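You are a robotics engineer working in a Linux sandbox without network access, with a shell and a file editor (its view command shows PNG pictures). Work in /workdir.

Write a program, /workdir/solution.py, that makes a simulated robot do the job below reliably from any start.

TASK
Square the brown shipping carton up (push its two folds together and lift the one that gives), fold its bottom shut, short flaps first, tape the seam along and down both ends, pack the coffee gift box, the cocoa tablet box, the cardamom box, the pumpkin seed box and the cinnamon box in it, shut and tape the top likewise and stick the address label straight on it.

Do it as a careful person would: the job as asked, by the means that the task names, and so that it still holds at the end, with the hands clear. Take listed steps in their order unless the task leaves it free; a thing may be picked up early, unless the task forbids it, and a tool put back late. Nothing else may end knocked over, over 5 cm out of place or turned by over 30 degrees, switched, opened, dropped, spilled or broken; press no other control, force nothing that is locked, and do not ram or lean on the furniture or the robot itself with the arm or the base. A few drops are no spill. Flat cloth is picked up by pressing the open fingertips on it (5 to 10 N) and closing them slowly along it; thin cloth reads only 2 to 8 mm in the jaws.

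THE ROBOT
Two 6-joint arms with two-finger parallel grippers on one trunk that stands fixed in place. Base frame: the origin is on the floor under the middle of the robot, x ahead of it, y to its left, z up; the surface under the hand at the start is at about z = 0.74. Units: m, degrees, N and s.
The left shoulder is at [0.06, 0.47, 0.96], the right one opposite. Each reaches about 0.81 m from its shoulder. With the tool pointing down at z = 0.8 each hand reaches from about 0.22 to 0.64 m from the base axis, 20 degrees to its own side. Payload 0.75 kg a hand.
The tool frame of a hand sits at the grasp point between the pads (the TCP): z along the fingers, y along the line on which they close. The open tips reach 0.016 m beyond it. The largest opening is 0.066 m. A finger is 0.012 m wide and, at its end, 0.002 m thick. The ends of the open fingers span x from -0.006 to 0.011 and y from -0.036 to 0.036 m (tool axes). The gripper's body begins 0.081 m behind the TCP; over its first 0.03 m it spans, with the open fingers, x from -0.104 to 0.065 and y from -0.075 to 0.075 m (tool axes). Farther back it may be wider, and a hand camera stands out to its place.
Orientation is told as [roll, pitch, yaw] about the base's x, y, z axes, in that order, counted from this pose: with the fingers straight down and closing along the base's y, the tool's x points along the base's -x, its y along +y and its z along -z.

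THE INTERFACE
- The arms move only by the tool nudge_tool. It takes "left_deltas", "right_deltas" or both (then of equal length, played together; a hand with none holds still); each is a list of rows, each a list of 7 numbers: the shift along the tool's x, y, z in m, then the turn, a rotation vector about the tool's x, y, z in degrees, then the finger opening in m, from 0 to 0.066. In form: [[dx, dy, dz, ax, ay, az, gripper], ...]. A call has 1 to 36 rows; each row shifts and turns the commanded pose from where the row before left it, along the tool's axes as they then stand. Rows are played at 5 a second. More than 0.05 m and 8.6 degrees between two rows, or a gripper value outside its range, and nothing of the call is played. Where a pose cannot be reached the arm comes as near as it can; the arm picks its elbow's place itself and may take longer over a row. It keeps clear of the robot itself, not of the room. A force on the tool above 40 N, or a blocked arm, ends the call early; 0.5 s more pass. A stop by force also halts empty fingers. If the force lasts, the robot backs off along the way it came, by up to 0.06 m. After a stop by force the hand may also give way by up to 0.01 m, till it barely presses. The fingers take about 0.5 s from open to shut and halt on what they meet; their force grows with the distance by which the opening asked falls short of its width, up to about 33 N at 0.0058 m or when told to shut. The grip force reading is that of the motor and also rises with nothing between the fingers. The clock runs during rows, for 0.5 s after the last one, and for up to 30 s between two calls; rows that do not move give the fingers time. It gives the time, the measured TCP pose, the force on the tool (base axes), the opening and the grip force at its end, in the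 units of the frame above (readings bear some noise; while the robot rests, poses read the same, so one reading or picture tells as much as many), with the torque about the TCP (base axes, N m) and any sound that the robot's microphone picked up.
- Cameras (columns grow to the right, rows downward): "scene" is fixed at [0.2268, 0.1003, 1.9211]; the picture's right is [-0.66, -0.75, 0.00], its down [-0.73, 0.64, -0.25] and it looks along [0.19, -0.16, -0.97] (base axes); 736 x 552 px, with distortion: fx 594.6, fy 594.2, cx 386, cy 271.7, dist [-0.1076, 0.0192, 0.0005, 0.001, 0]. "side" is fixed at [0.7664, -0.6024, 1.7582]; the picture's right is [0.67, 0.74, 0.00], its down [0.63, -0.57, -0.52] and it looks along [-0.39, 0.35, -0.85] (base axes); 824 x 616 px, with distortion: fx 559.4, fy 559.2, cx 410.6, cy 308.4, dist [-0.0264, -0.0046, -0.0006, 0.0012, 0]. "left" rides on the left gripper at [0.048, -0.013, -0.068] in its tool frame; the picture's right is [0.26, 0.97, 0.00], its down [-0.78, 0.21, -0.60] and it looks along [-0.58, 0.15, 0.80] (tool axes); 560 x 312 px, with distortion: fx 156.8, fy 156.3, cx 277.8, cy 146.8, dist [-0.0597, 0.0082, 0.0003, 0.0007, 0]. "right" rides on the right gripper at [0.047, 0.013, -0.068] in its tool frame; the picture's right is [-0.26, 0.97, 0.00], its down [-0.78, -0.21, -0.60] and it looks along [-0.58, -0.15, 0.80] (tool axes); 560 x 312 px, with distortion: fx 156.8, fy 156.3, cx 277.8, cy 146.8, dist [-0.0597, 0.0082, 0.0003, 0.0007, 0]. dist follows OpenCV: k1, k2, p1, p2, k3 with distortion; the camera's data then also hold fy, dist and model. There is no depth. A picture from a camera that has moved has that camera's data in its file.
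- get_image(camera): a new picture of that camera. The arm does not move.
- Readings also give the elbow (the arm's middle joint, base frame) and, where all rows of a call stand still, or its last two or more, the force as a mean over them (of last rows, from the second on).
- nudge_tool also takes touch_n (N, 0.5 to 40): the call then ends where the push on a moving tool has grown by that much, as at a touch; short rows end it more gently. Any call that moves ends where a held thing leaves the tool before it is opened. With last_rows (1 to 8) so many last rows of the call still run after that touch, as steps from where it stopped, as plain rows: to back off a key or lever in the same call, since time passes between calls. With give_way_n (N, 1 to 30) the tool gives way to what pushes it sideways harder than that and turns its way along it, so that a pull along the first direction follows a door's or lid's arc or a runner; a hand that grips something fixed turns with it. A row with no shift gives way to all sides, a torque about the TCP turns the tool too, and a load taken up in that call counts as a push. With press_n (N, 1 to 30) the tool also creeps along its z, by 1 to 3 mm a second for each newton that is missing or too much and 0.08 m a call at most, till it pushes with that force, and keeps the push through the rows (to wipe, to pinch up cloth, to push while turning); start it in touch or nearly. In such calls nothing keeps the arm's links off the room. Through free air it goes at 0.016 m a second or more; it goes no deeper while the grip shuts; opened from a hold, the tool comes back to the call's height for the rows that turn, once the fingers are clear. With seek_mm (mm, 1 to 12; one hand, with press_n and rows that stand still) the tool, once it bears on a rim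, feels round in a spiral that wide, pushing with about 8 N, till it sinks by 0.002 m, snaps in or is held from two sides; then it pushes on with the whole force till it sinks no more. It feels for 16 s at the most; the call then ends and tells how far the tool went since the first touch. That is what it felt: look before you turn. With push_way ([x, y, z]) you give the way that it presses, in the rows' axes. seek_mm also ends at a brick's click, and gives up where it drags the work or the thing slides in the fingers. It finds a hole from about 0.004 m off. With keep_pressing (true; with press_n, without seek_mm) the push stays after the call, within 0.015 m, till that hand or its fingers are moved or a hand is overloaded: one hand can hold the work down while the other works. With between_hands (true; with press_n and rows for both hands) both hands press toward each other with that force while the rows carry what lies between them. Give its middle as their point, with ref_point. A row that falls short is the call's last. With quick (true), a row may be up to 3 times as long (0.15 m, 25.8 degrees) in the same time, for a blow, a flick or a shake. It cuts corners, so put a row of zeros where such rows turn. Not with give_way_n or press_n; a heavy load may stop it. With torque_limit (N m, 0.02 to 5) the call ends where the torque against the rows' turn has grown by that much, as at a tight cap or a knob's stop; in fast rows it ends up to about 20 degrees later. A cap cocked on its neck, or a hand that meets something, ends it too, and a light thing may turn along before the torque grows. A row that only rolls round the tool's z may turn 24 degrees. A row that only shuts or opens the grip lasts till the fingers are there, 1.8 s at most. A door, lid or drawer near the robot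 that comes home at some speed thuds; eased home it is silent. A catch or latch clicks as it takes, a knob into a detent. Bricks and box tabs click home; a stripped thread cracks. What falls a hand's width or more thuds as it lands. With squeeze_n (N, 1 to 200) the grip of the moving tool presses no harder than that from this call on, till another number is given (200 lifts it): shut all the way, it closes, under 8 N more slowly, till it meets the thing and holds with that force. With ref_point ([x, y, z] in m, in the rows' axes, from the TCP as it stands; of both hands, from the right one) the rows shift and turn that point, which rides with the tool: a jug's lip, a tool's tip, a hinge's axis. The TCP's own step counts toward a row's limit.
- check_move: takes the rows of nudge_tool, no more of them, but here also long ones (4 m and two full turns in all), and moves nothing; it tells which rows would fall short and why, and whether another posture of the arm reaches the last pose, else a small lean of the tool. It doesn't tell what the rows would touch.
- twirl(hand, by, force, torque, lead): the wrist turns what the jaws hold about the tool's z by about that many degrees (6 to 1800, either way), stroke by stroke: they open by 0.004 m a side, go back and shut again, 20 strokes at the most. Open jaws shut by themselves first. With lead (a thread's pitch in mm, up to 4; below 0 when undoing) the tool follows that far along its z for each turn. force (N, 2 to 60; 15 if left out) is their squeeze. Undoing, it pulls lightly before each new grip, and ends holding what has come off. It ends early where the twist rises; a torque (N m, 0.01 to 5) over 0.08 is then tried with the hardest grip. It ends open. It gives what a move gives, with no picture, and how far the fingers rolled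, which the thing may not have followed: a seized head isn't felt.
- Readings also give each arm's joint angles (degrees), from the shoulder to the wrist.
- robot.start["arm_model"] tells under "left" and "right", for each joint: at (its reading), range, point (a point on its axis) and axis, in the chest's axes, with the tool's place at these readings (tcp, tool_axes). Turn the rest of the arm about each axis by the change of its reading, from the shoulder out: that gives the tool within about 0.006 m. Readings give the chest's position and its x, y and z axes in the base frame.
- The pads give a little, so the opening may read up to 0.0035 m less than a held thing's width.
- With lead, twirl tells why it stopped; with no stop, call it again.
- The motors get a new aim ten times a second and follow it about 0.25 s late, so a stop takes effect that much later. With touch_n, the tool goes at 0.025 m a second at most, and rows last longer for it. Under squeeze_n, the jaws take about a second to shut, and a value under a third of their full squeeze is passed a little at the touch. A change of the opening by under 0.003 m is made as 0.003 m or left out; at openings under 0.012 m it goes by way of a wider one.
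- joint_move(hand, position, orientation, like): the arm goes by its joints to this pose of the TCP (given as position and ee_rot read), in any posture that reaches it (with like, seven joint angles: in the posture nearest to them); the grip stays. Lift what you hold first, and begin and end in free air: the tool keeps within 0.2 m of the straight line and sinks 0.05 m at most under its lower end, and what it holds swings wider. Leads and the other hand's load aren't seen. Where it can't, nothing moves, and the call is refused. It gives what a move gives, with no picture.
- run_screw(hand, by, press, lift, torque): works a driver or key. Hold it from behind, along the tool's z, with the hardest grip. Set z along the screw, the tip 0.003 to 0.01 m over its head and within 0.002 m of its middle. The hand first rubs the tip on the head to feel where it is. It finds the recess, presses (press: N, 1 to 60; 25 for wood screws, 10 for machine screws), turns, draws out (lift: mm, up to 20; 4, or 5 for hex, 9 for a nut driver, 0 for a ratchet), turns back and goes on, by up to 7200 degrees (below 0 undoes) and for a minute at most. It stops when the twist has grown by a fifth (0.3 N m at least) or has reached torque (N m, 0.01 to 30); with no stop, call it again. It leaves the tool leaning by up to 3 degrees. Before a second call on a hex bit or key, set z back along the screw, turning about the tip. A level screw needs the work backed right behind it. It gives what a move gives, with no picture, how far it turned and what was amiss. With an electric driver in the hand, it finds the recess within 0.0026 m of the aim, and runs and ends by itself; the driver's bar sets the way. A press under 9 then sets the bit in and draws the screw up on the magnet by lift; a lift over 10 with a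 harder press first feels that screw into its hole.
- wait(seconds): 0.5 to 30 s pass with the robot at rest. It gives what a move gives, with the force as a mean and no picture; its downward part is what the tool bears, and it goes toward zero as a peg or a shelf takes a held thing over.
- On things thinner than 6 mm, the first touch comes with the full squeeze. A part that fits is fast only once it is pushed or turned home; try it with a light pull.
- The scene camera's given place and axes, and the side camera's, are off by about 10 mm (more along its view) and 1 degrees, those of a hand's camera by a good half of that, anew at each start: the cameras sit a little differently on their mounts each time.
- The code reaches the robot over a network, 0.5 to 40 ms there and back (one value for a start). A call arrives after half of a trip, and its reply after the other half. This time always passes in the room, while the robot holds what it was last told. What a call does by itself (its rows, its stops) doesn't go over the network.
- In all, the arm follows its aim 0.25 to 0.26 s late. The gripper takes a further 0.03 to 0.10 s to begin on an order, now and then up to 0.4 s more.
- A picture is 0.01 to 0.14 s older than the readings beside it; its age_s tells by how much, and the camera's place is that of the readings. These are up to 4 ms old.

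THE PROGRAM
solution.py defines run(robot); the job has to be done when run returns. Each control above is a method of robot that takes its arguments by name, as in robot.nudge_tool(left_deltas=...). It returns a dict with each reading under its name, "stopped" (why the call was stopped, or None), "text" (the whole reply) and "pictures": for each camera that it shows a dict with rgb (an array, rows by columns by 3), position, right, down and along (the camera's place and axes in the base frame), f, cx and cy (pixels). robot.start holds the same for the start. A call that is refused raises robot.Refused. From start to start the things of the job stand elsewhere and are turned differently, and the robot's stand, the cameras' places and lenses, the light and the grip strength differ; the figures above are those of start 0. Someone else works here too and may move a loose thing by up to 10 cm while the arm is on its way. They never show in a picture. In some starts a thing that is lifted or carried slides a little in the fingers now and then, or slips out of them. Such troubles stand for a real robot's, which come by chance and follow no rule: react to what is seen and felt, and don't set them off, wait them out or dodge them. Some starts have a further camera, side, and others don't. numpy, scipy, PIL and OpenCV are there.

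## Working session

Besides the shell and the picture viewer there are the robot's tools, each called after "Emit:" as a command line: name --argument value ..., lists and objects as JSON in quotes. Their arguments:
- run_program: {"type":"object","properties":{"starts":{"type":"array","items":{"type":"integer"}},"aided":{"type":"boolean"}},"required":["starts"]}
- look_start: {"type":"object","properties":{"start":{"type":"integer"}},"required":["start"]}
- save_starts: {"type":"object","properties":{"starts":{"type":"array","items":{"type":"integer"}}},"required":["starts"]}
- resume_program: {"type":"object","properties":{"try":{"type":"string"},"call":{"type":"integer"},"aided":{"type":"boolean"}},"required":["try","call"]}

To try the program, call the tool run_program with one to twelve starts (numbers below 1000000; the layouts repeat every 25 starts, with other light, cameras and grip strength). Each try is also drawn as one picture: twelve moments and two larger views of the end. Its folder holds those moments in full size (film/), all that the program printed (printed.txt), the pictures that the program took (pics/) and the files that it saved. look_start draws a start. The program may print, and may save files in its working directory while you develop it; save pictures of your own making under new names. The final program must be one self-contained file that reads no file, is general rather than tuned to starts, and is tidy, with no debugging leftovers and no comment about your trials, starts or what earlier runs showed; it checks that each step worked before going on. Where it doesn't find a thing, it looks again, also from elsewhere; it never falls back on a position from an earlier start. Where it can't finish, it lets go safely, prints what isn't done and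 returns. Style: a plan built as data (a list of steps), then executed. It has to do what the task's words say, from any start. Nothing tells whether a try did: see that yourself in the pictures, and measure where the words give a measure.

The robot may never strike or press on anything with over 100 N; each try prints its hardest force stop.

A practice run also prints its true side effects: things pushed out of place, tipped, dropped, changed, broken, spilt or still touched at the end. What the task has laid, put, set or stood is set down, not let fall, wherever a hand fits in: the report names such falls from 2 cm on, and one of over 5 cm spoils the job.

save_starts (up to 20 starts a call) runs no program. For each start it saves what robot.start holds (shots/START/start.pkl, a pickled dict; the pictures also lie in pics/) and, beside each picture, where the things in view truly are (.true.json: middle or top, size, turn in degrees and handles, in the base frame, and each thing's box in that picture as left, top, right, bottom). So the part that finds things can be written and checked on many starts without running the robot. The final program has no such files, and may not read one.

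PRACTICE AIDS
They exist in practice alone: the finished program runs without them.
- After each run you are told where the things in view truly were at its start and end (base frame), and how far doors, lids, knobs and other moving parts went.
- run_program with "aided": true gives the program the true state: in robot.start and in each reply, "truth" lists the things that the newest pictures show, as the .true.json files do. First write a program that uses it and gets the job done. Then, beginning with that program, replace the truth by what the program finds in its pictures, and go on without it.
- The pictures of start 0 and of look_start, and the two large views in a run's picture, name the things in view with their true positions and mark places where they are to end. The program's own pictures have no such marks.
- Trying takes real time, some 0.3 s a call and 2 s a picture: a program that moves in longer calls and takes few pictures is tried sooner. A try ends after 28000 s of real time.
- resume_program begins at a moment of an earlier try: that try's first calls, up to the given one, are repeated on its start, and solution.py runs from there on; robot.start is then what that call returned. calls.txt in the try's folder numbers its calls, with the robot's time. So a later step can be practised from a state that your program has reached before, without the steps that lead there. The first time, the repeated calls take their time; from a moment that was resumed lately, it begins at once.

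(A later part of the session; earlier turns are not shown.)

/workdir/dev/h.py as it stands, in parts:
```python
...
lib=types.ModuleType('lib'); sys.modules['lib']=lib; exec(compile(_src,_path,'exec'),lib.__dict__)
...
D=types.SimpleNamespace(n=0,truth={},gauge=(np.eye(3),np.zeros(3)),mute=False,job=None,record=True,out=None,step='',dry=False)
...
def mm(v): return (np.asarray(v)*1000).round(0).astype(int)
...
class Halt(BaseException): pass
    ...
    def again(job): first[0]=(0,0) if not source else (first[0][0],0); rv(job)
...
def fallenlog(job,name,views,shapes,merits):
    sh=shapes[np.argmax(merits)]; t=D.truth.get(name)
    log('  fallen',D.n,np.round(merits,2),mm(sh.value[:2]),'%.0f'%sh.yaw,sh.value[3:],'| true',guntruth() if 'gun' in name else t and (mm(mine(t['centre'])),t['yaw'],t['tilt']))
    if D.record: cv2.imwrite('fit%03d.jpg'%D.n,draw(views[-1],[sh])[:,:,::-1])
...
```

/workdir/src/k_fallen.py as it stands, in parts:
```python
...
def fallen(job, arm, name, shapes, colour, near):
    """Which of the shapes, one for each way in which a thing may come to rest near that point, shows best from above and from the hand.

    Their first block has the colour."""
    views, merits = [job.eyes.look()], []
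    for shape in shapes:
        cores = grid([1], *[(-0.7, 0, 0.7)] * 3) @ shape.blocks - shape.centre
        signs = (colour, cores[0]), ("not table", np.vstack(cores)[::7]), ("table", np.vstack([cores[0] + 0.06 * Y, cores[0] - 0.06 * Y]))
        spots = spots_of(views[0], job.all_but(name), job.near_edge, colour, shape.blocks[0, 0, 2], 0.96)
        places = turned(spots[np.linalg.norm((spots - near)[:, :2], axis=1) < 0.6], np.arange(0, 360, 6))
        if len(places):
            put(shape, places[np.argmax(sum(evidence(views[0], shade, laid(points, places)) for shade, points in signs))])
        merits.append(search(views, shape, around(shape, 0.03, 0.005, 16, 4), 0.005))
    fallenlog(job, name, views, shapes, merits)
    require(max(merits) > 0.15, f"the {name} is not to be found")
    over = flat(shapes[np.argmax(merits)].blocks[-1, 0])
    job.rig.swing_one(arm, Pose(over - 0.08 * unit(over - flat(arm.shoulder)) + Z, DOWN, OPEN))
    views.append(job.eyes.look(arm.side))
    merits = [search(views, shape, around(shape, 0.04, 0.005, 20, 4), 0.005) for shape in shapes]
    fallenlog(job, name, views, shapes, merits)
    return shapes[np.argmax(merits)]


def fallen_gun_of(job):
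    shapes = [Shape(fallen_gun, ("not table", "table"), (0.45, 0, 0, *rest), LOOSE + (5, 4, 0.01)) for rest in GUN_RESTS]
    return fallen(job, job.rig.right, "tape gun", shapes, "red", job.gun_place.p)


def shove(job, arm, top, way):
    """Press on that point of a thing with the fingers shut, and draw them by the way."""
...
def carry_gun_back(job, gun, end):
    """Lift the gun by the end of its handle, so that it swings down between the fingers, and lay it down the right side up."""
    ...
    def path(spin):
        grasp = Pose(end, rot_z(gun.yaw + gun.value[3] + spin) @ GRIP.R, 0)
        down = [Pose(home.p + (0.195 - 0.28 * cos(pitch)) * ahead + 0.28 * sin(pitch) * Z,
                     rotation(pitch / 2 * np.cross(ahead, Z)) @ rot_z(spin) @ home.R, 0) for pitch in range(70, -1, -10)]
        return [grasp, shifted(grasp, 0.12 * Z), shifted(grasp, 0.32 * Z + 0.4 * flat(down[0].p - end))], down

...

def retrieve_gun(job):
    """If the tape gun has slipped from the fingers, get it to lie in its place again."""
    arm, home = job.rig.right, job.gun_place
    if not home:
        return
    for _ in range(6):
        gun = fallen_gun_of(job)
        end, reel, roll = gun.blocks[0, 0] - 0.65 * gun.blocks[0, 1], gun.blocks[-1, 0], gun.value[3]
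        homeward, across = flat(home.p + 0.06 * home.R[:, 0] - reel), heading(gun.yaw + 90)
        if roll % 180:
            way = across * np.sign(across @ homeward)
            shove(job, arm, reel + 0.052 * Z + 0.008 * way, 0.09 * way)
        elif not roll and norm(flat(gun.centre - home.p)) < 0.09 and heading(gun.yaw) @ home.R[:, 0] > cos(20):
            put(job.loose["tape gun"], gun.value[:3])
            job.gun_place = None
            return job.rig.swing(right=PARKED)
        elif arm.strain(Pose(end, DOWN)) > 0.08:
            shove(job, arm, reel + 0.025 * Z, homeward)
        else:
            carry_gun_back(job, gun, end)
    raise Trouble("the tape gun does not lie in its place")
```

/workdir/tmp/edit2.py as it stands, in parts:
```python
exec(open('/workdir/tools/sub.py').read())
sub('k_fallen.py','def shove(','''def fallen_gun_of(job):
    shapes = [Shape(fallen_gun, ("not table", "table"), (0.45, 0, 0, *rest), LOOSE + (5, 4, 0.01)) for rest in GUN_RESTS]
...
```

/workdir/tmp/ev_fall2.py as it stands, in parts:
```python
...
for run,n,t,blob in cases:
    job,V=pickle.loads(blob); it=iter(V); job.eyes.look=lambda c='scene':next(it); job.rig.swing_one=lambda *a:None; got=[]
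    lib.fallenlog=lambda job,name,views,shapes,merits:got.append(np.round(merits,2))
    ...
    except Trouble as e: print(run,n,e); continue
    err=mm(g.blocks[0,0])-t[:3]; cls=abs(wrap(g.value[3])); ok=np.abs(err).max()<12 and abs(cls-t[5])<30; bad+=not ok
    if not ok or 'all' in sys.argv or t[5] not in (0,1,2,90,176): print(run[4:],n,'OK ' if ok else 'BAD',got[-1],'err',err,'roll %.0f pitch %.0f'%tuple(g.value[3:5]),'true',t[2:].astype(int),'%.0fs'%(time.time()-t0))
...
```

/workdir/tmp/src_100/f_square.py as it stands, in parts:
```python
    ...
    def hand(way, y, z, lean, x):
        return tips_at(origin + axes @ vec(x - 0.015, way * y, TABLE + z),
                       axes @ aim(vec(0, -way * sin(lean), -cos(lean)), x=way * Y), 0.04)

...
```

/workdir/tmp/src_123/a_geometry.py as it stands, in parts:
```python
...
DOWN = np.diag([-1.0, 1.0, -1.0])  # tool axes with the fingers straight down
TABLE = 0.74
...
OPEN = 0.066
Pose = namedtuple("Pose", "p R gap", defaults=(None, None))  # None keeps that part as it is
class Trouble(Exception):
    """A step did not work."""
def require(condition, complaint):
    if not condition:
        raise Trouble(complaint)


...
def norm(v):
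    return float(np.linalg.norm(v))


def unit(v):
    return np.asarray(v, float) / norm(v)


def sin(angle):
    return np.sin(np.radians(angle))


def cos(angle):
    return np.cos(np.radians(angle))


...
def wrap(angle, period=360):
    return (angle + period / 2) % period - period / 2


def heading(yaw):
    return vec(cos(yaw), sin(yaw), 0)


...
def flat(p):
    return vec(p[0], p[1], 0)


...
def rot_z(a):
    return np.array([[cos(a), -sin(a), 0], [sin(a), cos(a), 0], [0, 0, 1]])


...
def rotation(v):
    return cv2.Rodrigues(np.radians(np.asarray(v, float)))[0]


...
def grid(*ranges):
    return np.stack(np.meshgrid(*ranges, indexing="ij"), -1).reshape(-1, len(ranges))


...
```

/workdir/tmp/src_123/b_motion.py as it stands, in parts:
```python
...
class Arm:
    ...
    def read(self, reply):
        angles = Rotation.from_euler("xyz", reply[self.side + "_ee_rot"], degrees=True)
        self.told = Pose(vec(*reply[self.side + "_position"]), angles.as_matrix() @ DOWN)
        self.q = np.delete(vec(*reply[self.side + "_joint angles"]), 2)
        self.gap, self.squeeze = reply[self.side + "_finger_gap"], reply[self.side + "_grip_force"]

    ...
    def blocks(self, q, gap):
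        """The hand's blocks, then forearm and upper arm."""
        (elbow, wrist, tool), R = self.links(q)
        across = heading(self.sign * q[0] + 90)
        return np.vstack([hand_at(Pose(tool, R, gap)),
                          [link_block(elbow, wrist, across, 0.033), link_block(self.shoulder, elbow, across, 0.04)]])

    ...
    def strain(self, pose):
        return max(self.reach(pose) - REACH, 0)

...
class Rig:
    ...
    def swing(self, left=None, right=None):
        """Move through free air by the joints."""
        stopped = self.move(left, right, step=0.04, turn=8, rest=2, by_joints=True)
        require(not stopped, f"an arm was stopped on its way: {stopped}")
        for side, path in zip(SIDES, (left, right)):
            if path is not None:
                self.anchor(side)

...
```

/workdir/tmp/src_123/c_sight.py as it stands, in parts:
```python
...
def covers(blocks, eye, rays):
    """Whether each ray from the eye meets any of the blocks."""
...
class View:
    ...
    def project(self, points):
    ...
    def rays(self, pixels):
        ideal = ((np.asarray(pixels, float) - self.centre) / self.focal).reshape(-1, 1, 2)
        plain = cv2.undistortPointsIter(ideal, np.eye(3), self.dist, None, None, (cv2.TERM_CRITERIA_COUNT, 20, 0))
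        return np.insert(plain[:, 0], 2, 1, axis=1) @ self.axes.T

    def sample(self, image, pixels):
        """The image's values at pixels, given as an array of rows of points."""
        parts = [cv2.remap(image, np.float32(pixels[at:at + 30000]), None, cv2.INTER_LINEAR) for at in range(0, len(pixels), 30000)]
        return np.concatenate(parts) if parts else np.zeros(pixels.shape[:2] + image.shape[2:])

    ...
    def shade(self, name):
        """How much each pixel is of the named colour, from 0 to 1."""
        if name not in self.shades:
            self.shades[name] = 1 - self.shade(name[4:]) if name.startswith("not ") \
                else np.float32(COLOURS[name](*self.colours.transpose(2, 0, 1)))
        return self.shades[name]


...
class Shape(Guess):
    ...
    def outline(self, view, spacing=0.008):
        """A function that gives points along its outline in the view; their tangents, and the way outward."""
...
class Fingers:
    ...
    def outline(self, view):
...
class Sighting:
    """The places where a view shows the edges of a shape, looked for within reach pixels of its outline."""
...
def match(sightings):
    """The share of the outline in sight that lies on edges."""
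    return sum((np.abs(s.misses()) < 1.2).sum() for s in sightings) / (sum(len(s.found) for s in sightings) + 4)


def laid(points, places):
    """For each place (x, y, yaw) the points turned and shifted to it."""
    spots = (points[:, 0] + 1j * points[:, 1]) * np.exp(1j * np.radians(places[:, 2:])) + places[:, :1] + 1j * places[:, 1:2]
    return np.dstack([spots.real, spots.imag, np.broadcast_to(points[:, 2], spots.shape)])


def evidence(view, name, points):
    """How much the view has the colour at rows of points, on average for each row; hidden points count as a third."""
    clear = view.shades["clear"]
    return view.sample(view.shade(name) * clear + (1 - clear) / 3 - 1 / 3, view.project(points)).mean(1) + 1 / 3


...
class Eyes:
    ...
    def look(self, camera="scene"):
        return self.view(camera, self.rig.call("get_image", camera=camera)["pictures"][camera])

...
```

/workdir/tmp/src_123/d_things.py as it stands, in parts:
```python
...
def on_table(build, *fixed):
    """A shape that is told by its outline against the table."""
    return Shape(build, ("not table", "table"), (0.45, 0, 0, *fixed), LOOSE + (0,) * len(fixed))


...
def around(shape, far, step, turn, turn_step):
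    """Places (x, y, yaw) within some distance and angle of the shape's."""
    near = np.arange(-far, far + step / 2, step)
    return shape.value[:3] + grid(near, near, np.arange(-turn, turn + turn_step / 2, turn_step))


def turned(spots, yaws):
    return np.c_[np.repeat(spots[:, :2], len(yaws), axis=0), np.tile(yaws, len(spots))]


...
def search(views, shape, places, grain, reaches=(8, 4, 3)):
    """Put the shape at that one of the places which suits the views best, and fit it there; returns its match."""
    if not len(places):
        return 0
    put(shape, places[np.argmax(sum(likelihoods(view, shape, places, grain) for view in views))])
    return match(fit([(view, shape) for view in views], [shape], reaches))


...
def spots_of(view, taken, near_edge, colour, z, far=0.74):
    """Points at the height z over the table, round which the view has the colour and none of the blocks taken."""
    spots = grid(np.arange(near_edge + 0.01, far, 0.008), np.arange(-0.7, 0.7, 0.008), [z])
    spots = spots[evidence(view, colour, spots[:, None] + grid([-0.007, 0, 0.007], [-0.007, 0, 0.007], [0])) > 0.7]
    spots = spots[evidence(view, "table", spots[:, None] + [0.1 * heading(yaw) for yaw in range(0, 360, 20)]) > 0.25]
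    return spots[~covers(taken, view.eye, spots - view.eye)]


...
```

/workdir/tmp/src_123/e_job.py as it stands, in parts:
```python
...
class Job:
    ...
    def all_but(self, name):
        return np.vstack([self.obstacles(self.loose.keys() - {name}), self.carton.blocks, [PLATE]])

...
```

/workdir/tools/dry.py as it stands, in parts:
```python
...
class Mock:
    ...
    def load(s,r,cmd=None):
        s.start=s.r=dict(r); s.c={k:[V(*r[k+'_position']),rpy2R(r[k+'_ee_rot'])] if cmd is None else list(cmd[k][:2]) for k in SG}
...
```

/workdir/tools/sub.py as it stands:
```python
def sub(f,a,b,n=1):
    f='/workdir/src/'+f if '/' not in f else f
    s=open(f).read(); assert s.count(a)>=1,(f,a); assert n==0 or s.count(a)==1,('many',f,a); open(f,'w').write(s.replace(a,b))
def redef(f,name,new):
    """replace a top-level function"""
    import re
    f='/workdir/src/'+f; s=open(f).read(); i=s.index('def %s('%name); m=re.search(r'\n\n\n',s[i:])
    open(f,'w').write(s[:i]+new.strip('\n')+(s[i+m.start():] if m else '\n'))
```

```bash
cd /workdir && sed -i 's/^    job,V=pickle.loads(blob); it=iter(V)/    job,V=pickle.loads(blob)\n    if len(V)<2: continue\n    it=iter(V)/' tmp/ev_fall2.py && cat > tmp/edit3.py <<'EOF'
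exec(open('/workdir/tools/sub.py').read())
sub('k_fallen.py','''    views, merits = [job.eyes.look()], []
    for shape in shapes:''','''    views = [job.eyes.look()]

    def merit(shape):
        share = search(views, shape, around(shape, 0.04, 0.005, 20, 4), 0.005)
        return share * sum(len(shape.outline(view)[1]) for view in views) ** 0.7

    for shape in shapes:''')
sub('k_fallen.py','''        merits.append(search(views, shape, around(shape, 0.03, 0.005, 16, 4), 0.005))
    fallenlog(job, name, views, shapes, merits)
    require(max(merits) > 0.15, f"the {name} is not to be found")
''','''    merits = [*map(merit, shapes)]
    fallenlog(job, name, views, shapes, merits)
    require(max(merits) > 3, f"the {name} is not to be found")
''')
sub('k_fallen.py','''    merits = [search(views, shape, around(shape, 0.04, 0.005, 20, 4), 0.005) for shape in shapes]
''','''    merits = [*map(merit, shapes)]
''')
EOF
python tmp/edit3.py; time python tmp/ev_fall2.py all | cut -c1-130
```

```text
start0 59 OK  [23.7  16.1  11.55 10.36 14.57] err [ 1.  1. -9.] roll -1 pitch -1 true [769 138   0   0] 4s
start0 69 OK  [29.6  10.51  8.66  8.07 14.03] err [  0.  -1. -10.] roll -1 pitch -2 true [768 130   1   1] 3s
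start0 82 OK  [23.19  9.92  8.12 10.87 10.03] err [  0.  -1. -11.] roll 5 pitch -4 true [769  -1   0   0] 3s
start0 107 OK  [25.76  9.88 13.18 14.31  5.81] err [-3.  3. -5.] roll 1 pitch -1 true [769 124   0   0] 3s
start0 117 BAD [24.89  9.09 39.98 11.17  9.83] err [ 25. -47. -19.] roll 86 pitch -7 true [770 125   0   2] 3s
start0 132 OK  [22.49  9.14 10.03 10.53 10.52] err [  1.  -1. -10.] roll 6 pitch -2 true [769  -1   0   0] 3s
start1 55 OK  [12.37 23.64  9.83 13.15  5.7 ] err [ -2.   0. -11.] roll 178 pitch -3 true [761 168   4 176] 3s
start1 63 OK  [13.57 21.04 11.04 12.34  7.19] err [ -2.  -1. -10.] roll 178 pitch -3 true [761 167   4 176] 3s
start1 141 OK  [ 9.41 24.89 10.57 13.27  8.54] err [ -4.  -2. -10.] roll 179 pitch -4 true [761 175   4 176] 3s
start2 52 BAD [10.86 15.7   9.77 16.72 17.76] err [-26.  94. 156.] roll 265 pitch 57 true [761 102   4 176] 4s
start3 58 OK  [ 3.9  13.85  7.27 34.27 22.46] err [ -2.  -1. -10.] roll 270 pitch -20 true [772 166  10  90] 3s
start3 67 OK  [30.08  9.07 15.23 12.45 12.68] err [-6.  0. -7.] roll 2 pitch -1 true [769 170   0   0] 3s
start3 77 OK  [23.88 13.42 11.77 13.45  8.31] err [  3.  -2. -11.] roll 3 pitch 1 true [769 169   0   0] 3s
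start3 92 OK  [22.12  8.81 12.95  9.99 14.22] err [  4.  -3. -10.] roll 6 pitch -1 true [769   7   0   0] 3s
start4 56 OK  [ 8.14 16.96  5.79 41.92  3.81] err [-10.   6.   2.] roll 280 pitch -21 true [782 144   7  90] 4s
start4 64 BAD [20.63 15.69 12.06 32.07 17.33] err [ 3.  0. -3.] roll 276 pitch -12 true [769 156   0   0] 5s
start4 79 BAD [20.09  9.15 24.63  9.68 12.55] err [-4.  3.  2.] roll 77 pitch -1 true [769  -2   0   0] 6s
start4 107 OK  [ 3.91  5.59  6.08 47.37  7.93] err [ -1.  -1. -11.] roll 270 pitch -23 true [772 175  10  90] 4s
start4 116 OK  [25.41  3.76 13.18 11.88  9.77] err [-1. -1. -8.] roll 6 pitch -0 true [769 176   0   0] 6s
start4 130 BAD [22.06 10.44 32.28 14.56  8.71] err [-2.  3.  6.] roll 77 pitch 4 true [769  -2   0   0] 6s
start5 56 OK  [ 9.62  4.44  5.34 18.09 15.49] err [-5.  5. -3.] roll 269 pitch -20 true [772 118  10  90] 4s
start5 74 OK  [33.92  4.34  7.88  8.48  9.78] err [-2.  3. -3.] roll -8 pitch 5 true [792 113  -8  10] 5s
start6 58 OK  [31.95 10.66 23.4  11.83 13.2 ] err [ 2. -3. -9.] roll -1 pitch 1 true [769 146   0   0] 3s
start6 67 OK  [30.47 12.09 10.47 17.4  26.49] err [-5.  5. -4.] roll 1 pitch -2 true [769 136   0   0] 4s
start6 83 BAD [24.57  9.67 12.64 11.61 15.83] err [  3.  -1. -12.] roll 7 pitch 2 true [769   7   0   0] 3s
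start6 110 OK  [18.92  6.3   9.63 14.31  7.91] err [ 1.  1. -9.] roll 1 pitch 9 true [790  38  -7   9] 4s
start6 128 BAD [10.52 18.79 16.2   7.4   4.53] err [-9. -2. 16.] roll 176 pitch 9 true [ 761 -106    4  176] 3s
start6 153 BAD [25.05 12.63 36.51 16.52 14.23] err [  3.   0. -14.] roll 82 pitch -0 true [769   8   0   0] 3s
start7 57 OK  [14.76 12.89 15.25 24.34 17.8 ] err [-4.  6. -6.] roll 268 pitch -16 true [772 111  10  90] 3s
start7 65 BAD [18.73 24.63 26.94 27.39  9.24] err [-25.  44.  19.] roll 277 pitch -22 true [761 111   4 176] 3s
start7 80 BAD [ 9.43 12.34  6.55  5.32  8.79] err [  51. -111. -157.] roll 182 pitch 1 true [ 908 -103  -59   90] 3s
start7 89 OK  [12.75 20.07 10.51 14.31  7.46] err [ -9.  -9. -10.] roll 189 pitch 7 true [ 768 -165    5  162] 3s
start7 133 OK  [22.18  9.36 11.84  9.73 13.89] err [ 0.  4. -1.] roll 9 pitch 1 true [769  -2   0   0] 3s
start7 171 OK  [33.76  9.64 21.3  11.34 15.12] err [ 0. -3. -9.] roll -2 pitch -1 true [769 128   0   0] 3s
start7 186 OK  [21.5   9.63 14.94 10.8  10.17] err [  1.  -3. -11.] roll 2 pitch -2 true [769  -2   0   0] 4s
36 cases 10 bad
real	2m15.173s
user	1m49.897s
sys	0m28.169s
```

```bash
cd /workdir && cat > tmp/ev_fall3.py <<'EOF'
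exec(open('/workdir/dev/h.py').read())
cases=pickle.load(open('/workdir/tmp/fall_cases.pkl','rb')); D.record=False; D.out=open('/dev/null','w'); out=[]
for run,n,t,blob in cases:
    job,V=pickle.loads(blob)
    if len(V)<2: continue
    it=iter(V); job.eyes.look=lambda c='scene':next(it); job.rig.swing_one=lambda *a:None; lib.fallenlog=lambda *a:None
    shapes=[on_table(fallen_gun,*r) for r in GUN_RESTS]
    fallen(job,job.rig.right,'tape gun',shapes,'red',job.gun_place.p); F=[]
    for sh in shapes:
        f=[]
        for v in V:
            c=v.project(sh.blocks[-1,:1])[0]; k=v.focal[0]/norm(v.eye-sh.blocks[-1,0]); px=c+grid(*[np.arange(-.22,.22,.004)]*2)*k; rays=v.rays(px)
            ins=covers(sh.blocks,v.eye,rays); hd=covers(sh.blocks[:1],v.eye,rays)&~covers(sh.blocks[1:],v.eye,rays); tp=covers(sh.blocks[-8:],v.eye,rays)
            S=lambda n,m:(v.sample(v.shade(n)*v.shades['clear'],px[m][:,None]).sum())
            f+=[match([Sighting(v,sh,3)]),S('clear',ins),S('not table',ins),S('clear',hd),S('red',hd),S('clear',tp),S('tape',tp)]
        err=mm(sh.blocks[0,0])-t[:3]; f+=[np.abs(err).max()<26 and abs(abs(wrap(sh.value[3]))-t[5])<30]; F.append(f)
    out.append((run,n,np.array(F,float)))
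pickle.dump(out,open('/workdir/tmp/fall_feat.pkl','wb'))
EOF
python tmp/ev_fall3.py; cat > tmp/ev_fall4.py <<'EOF'
import pickle,numpy as np
np.set_printoptions(precision=2,suppress=True,linewidth=200)
O=pickle.load(open('/workdir/tmp/fall_feat.pkl','rb'))
def ev(name,fn):
    mg=[];bad=[]
    for run,n,F in O:
        if not F[:,-1].any(): continue
        m=fn(F[:,:7].T,F[:,7:14].T); r=m[F[:,-1]>0].max()/max(m[F[:,-1]==0].max(),1e-9); mg.append(r)
        if r<1: bad.append(run[9:]+'/%d'%n)
    print(name,np.sort(mg)[:8],bad)
print('none right',[(r,n) for r,n,F in O if not F[:,-1].any()])
ev('share',lambda a,b:a[0]+b[0])
ev('area',lambda a,b:sum(v[2]-.7*v[1] for v in (a,b)))
ev('share*area',lambda a,b:(a[0]+b[0])*sum(v[2]-.6*v[1] for v in (a,b)))
ev('share*area2',lambda a,b:(a[0]+b[0])*sum(v[2]-.6*v[1] for v in (a,b))**2)
ev('share*A',lambda a,b:(a[0]+b[0])*(a[1]+b[1]))
ev('share*nt',lambda a,b:(a[0]+b[0])*(a[2]+b[2])**1.5)
ev('+red',lambda a,b:(a[0]+b[0])*sum(v[2]-.6*v[1] for v in (a,b))*(a[4]+b[4])/(a[3]+b[3]+1))
EOF
python tmp/ev_fall4.py
```

```text
none right []
share [0.69 0.79 0.93 0.96 0.99 1.07 1.11 1.13] ['0/132', '2/52', '5/56', '6/153', '7/89']
area [0.25 0.4  1.06 1.07 1.07 1.1  1.12 1.16] ['4/56', '4/107']
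share*area [0.79 0.87 1.24 1.38 1.42 1.58 1.71 1.86] ['4/56', '5/56']
share*area2 [0.34 0.49 0.96 1.64 1.64 1.69 2.28 2.29] ['4/56', '4/107', '5/56']
share*A [0.57 0.87 0.9  1.09 1.17 1.22 1.36 1.46] ['2/52', '4/56', '5/56']
share*nt [0.58 0.91 1.06 1.13 1.31 1.41 1.51 1.54] ['4/56', '5/56']
+red [1.4  2.14 2.42 2.55 2.6  2.7  2.9  3.08] []
```

```bash
cd /workdir && cat >> tmp/ev_fall4.py <<'EOF'
ev('share*redshare',lambda a,b:(a[0]+b[0])*(a[4]+b[4])/(a[3]+b[3]+1))
ev('share*redshare2',lambda a,b:(a[0]+b[0])*((a[4]+b[4])/(a[3]+b[3]+1))**2)
ev('share*redmin',lambda a,b:(a[0]+b[0])*(a[4]/(a[3]+1))*(b[4]/(b[3]+1)))
ev('area*red',lambda a,b:sum(v[2]-.6*v[1] for v in (a,b))*(a[4]+b[4])/(a[3]+b[3]+1))
ev('share*red count',lambda a,b:(a[0]+b[0])*(a[4]+b[4]))
EOF
python tmp/ev_fall4.py | tail -5
```

```text
share*redshare [1.05 1.19 1.22 1.24 1.28 1.32 1.35 1.36] []
share*redshare2 [1.04 1.19 1.27 1.32 1.34 1.4  1.42 1.51] []
share*redmin [1.22 1.31 1.45 1.61 1.67 1.7  1.74 1.98] []
area*red [0.46 0.97 1.04 1.33 1.46 1.5  1.62 1.67] ['2/52', '4/107']
share*red count [1.25 1.56 1.61 1.64 1.74 1.77 1.77 1.83] []
```

```bash
cd /workdir && cat > tmp/edit4.py <<'EOF'
exec(open('/workdir/tools/sub.py').read())
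redef('k_fallen.py','fallen_gun_of','')
redef('k_fallen.py','fallen','''def find_fallen_gun(job):
    """The gun in that one of its ways of coming to rest which shows best, from above and from the right hand."""
    arm, views, guns = job.rig.right, [job.eyes.look()], [on_table(fallen_gun, *rest) for rest in GUN_RESTS]
    inside = grid([1], *[(-0.7, 0, 0.7)] * 3)

    def merit(gun):
        share = search(views, gun, around(gun, 0.04, 0.005, 20, 4), 0.005)
        return share * np.prod([evidence(view, "red", inside @ gun.blocks[:1]) for view in views])

    for gun in guns:
        cores = inside @ gun.blocks - gun.centre
        signs = ("red", cores[0]), ("not table", np.vstack(cores)[::7]), ("table", np.vstack([cores[0] + 0.06 * Y, cores[0] - 0.06 * Y]))
        spots = spots_of(views[0], job.all_but("tape gun"), job.near_edge, "red", gun.blocks[0, 0, 2], 0.96)
        places = turned(spots[spots[:, 1] < 0.2], np.arange(0, 360, 6))
        if len(places):
            put(gun, places[np.argmax(sum(evidence(views[0], colour, laid(points, places)) for colour, points in signs))])
    reel = flat(max(guns, key=merit).blocks[-1, 0])
    job.rig.swing(right=Pose(reel - 0.08 * unit(reel - flat(arm.shoulder)) + Z, DOWN, OPEN))
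    views.append(job.eyes.look("right"))
    merits = [*map(merit, guns)]
    gun = guns[np.argmax(merits)]
    gun.spread[3:] = 5, 4, 0.01  # it may be propped up on something
    fit([(view, gun) for view in views], [gun], (8, 4, 3))
    fallenlog(job, 'gun', views, guns, merits)
    require(max(merits) > 0.05, "the tape gun is not to be found")
    return gun
''')
redef('k_fallen.py','retrieve_gun','''def retrieve_gun(job):
    """If the tape gun has slipped from the fingers, get it to lie in its place again."""
    arm, home = job.rig.right, job.gun_place
    if not home:
        return
    for _ in range(6):
        gun = find_fallen_gun(job)
        end, reel, roll = gun.blocks[0, 0] - 0.65 * gun.blocks[0, 1], gun.blocks[-1, 0], gun.prior[3]
        end[2] = max(end[2] + 0.005, TABLE + gun.prior[5])
        if roll % 180:
            way = heading(gun.yaw + roll)
            shove(job, arm, reel + 0.055 * Z + 0.008 * way, 0.09 * way)
        elif roll == 0 and norm(flat(gun.centre - home.p)) < 0.09 and heading(gun.yaw) @ home.R[:, 0] > cos(20):
            put(job.loose["tape gun"], gun.value[:3])
            job.gun_place = None
            return job.rig.swing(right=PARKED)
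        elif roll == 0 and arm.strain(Pose(end, DOWN)) > 0.08:
            shove(job, arm, reel + 0.03 * Z, flat(home.p + 0.06 * home.R[:, 0] - reel))
        else:
            carry_gun_back(job, gun, end)
    raise Trouble("the tape gun does not lie in its place")
''')
import re
f='/workdir/src/k_fallen.py'; s=open(f).read(); s=re.sub(r'\n{4,}','\n\n\n',s); open(f,'w').write(s)
sub('k_fallen.py','''        down = [Pose(home.p + (0.195 - 0.28 * cos(pitch)) * ahead + 0.28 * sin(pitch) * Z,
                     rotation(pitch / 2 * np.cross(ahead, Z)) @ rot_z(spin) @ home.R, 0) for pitch in range(70, -1, -10)]''','''        down = [Pose(home.p + (0.195 - 0.28 * cos(pitch)) * ahead + 0.28 * sin(min(pitch, 66)) * Z,
                     rotation(min(pitch, 70) / 2 * np.cross(ahead, Z)) @ rot_z(spin) @ home.R, 0) for pitch in range(90, -1, -10)]''')
sub('k_fallen.py',"gun.yaw + gun.value[3] + spin","gun.yaw + gun.prior[3] + spin")
sub('/workdir/tmp/ev_fall2.py','fallen_gun_of','find_fallen_gun'); sub('/workdir/tmp/ev_fall2.py','job.rig.swing_one=lambda *a:None','job.rig.swing=lambda **a:None')
sub('/workdir/tmp/ev_fall2.py','np.abs(err).max()<12','np.abs(err).max()<15')
EOF
python tmp/edit4.py; grep -n "class Guess" -A8 src/a_geometry.py; python tmp/ev_fall2.py all | cut -c1-130 | awk '{print $1,$2,$3,$4,$5,$6,$7,$8,$9,$10,$11,$12,$13,$14,$15,$16,$17,$18,$19,$20,$21}'
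```

```text
151:class Guess:
152-    """Numbers that pictures are to pin down, and how far off they may be beforehand."""
153-
154-    def __init__(self, value, spread):
155-        self.value, self.prior, self.spread = vec(*value), vec(*value), vec(*spread)
start0 59 OK [0.38 0.13 0.18 0.1 0.01] err [ 5. -3. -14.] roll -1 pitch 1 true [769 138 0
start0 69 OK [0.39 0.09 0.02 0. 0. ] err [ 0. -1. -10.] roll -1 pitch -2 true [768 130
start0 82 OK [0.27 0.08 0.12 0.13 0. ] err [ 0. -1. -11.] roll 5 pitch -3 true [769 -1
start0 107 OK [0.51 0.06 0.21 0.16 0. ] err [-3. 3. -5.] roll 2 pitch -1 true [769 124 0
start0 117 OK [0.41 0.02 0.05 0.01 0. ] err [-2. 3. -6.] roll -1 pitch -1 true [770 125 0
start0 132 OK [0.27 0.09 0.09 0.12 0. ] err [ -1. -1. -10.] roll 5 pitch -3 true [769 -1
start1 55 OK [0.02 0.17 0.12 0.06 0. ] err [ -1. -1. -12.] roll 177 pitch -3 true [761 168
start1 63 OK [0.04 0.16 0.08 0.11 0. ] err [ -1. -1. -11.] roll 178 pitch -3 true [761 167
start1 141 OK [0.08 0.2 0.09 0.17 0. ] err [ -4. -2. -11.] roll 179 pitch -4 true [761 175
start2 52 BAD [0.09 0.2 0.06 0.12 0.02] err [ 8. -22. -10.] roll 182 pitch 2 true [761 102 4
start3 58 OK [0.05 0.13 0.03 0.52 0. ] err [ -2. -1. -10.] roll 270 pitch -20 true [772 166
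start3 67 OK [0.54 0.02 0.16 0.08 0. ] err [-5. 0. -7.] roll 2 pitch -1 true [769 170 0
start3 77 OK [0.34 0.08 0.18 0.18 0. ] err [ 2. -2. -10.] roll 3 pitch 1 true [769 169
start3 92 OK [0.3 0.08 0.21 0.07 0. ] err [ 1. -2. -10.] roll 4 pitch -2 true [769 7
start4 56 OK [0.01 0.01 0.02 0.33 0.04] err [ -3. -1. -12.] roll 266 pitch -20 true [782 144 7
start4 64 OK [0.3 0.07 0.22 0.16 0.04] err [ 3. -3. -8.] roll 2 pitch 2 true [769 156 0
start4 79 OK [0.26 0.14 0.01 0.13 0.01] err [ 1. 1. -6.] roll 1 pitch -2 true [769 -2 0
start4 107 OK [0.02 0. 0.03 0.54 0. ] err [ 0. -2. -11.] roll 270 pitch -23 true [772 175
start4 116 OK [0.48 0.01 0.24 0.14 0. ] err [-4. 0. -7.] roll 2 pitch -0 true [769 176 0
start4 130 OK [0.28 0.17 0.09 0.02 0.04] err [ 0. 0. -4.] roll 1 pitch -1 true [769 -2 0
start5 56 OK [0.01 0.02 0.06 0.17 0. ] err [-6. 5. -2.] roll 269 pitch -20 true [772 118 10
start5 74 OK [0.29 0.05 0.03 0.08 0.06] err [-3. 4. -2.] roll -7 pitch 6 true [792 113 -8 10]
start6 58 OK [0.54 0.03 0.16 0.11 0.04] err [ 2. -3. -8.] roll 1 pitch 0 true [769 146 0
start6 67 OK [0.5 0.06 0.05 0.09 0. ] err [-4. 4. -4.] roll 1 pitch -2 true [769 136 0
start6 83 OK [0.34 0.11 0.08 0.06 0.01] err [ 3. -1. -11.] roll 6 pitch 1 true [769 7 0
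start6 110 OK [0.32 0.14 0.11 0.18 0.04] err [-1. 5. -1.] roll -1 pitch 10 true [790 38 -7 9]
start6 128 OK [0.05 0.14 0.07 0.05 0.06] err [-8. -3. 14.] roll 177 pitch 9 true [ 761 -106 4
start6 153 OK [0.4 0.19 0.17 0.09 0. ] err [ 3. 0. -12.] roll 6 pitch 1 true [769 8
start7 57 OK [0.15 0.11 0.16 0.47 0. ] err [-4. 6. -5.] roll 268 pitch -16 true [772 111 10
start7 65 OK [0.05 0.13 0.04 0.02 0. ] err [-1. 2. -3.] roll 184 pitch -5 true [761 111 4
start7 80 OK [0. 0. 0. 0. 0.14] err [ 14. 2. -11.] roll 270 pitch 49 true [ 908 -103
start7 89 OK [0.07 0.2 0.1 0.18 0. ] err [ 8. 1. -10.] roll 183 pitch 0 true [ 768
start7 133 OK [0.27 0.02 0.06 0.19 0.02] err [ 0. -3. -11.] roll 2 pitch -2 true [769 -2 0
start7 171 OK [0.54 0.15 0.03 0.03 0.02] err [ 0. -2. -9.] roll -2 pitch -1 true [769 128 0
start7 186 OK [0.27 0.02 0.05 0.16 0. ] err [ 1. -3. -11.] roll 2 pitch -2 true [769 -2
36 cases 1 bad                 
```

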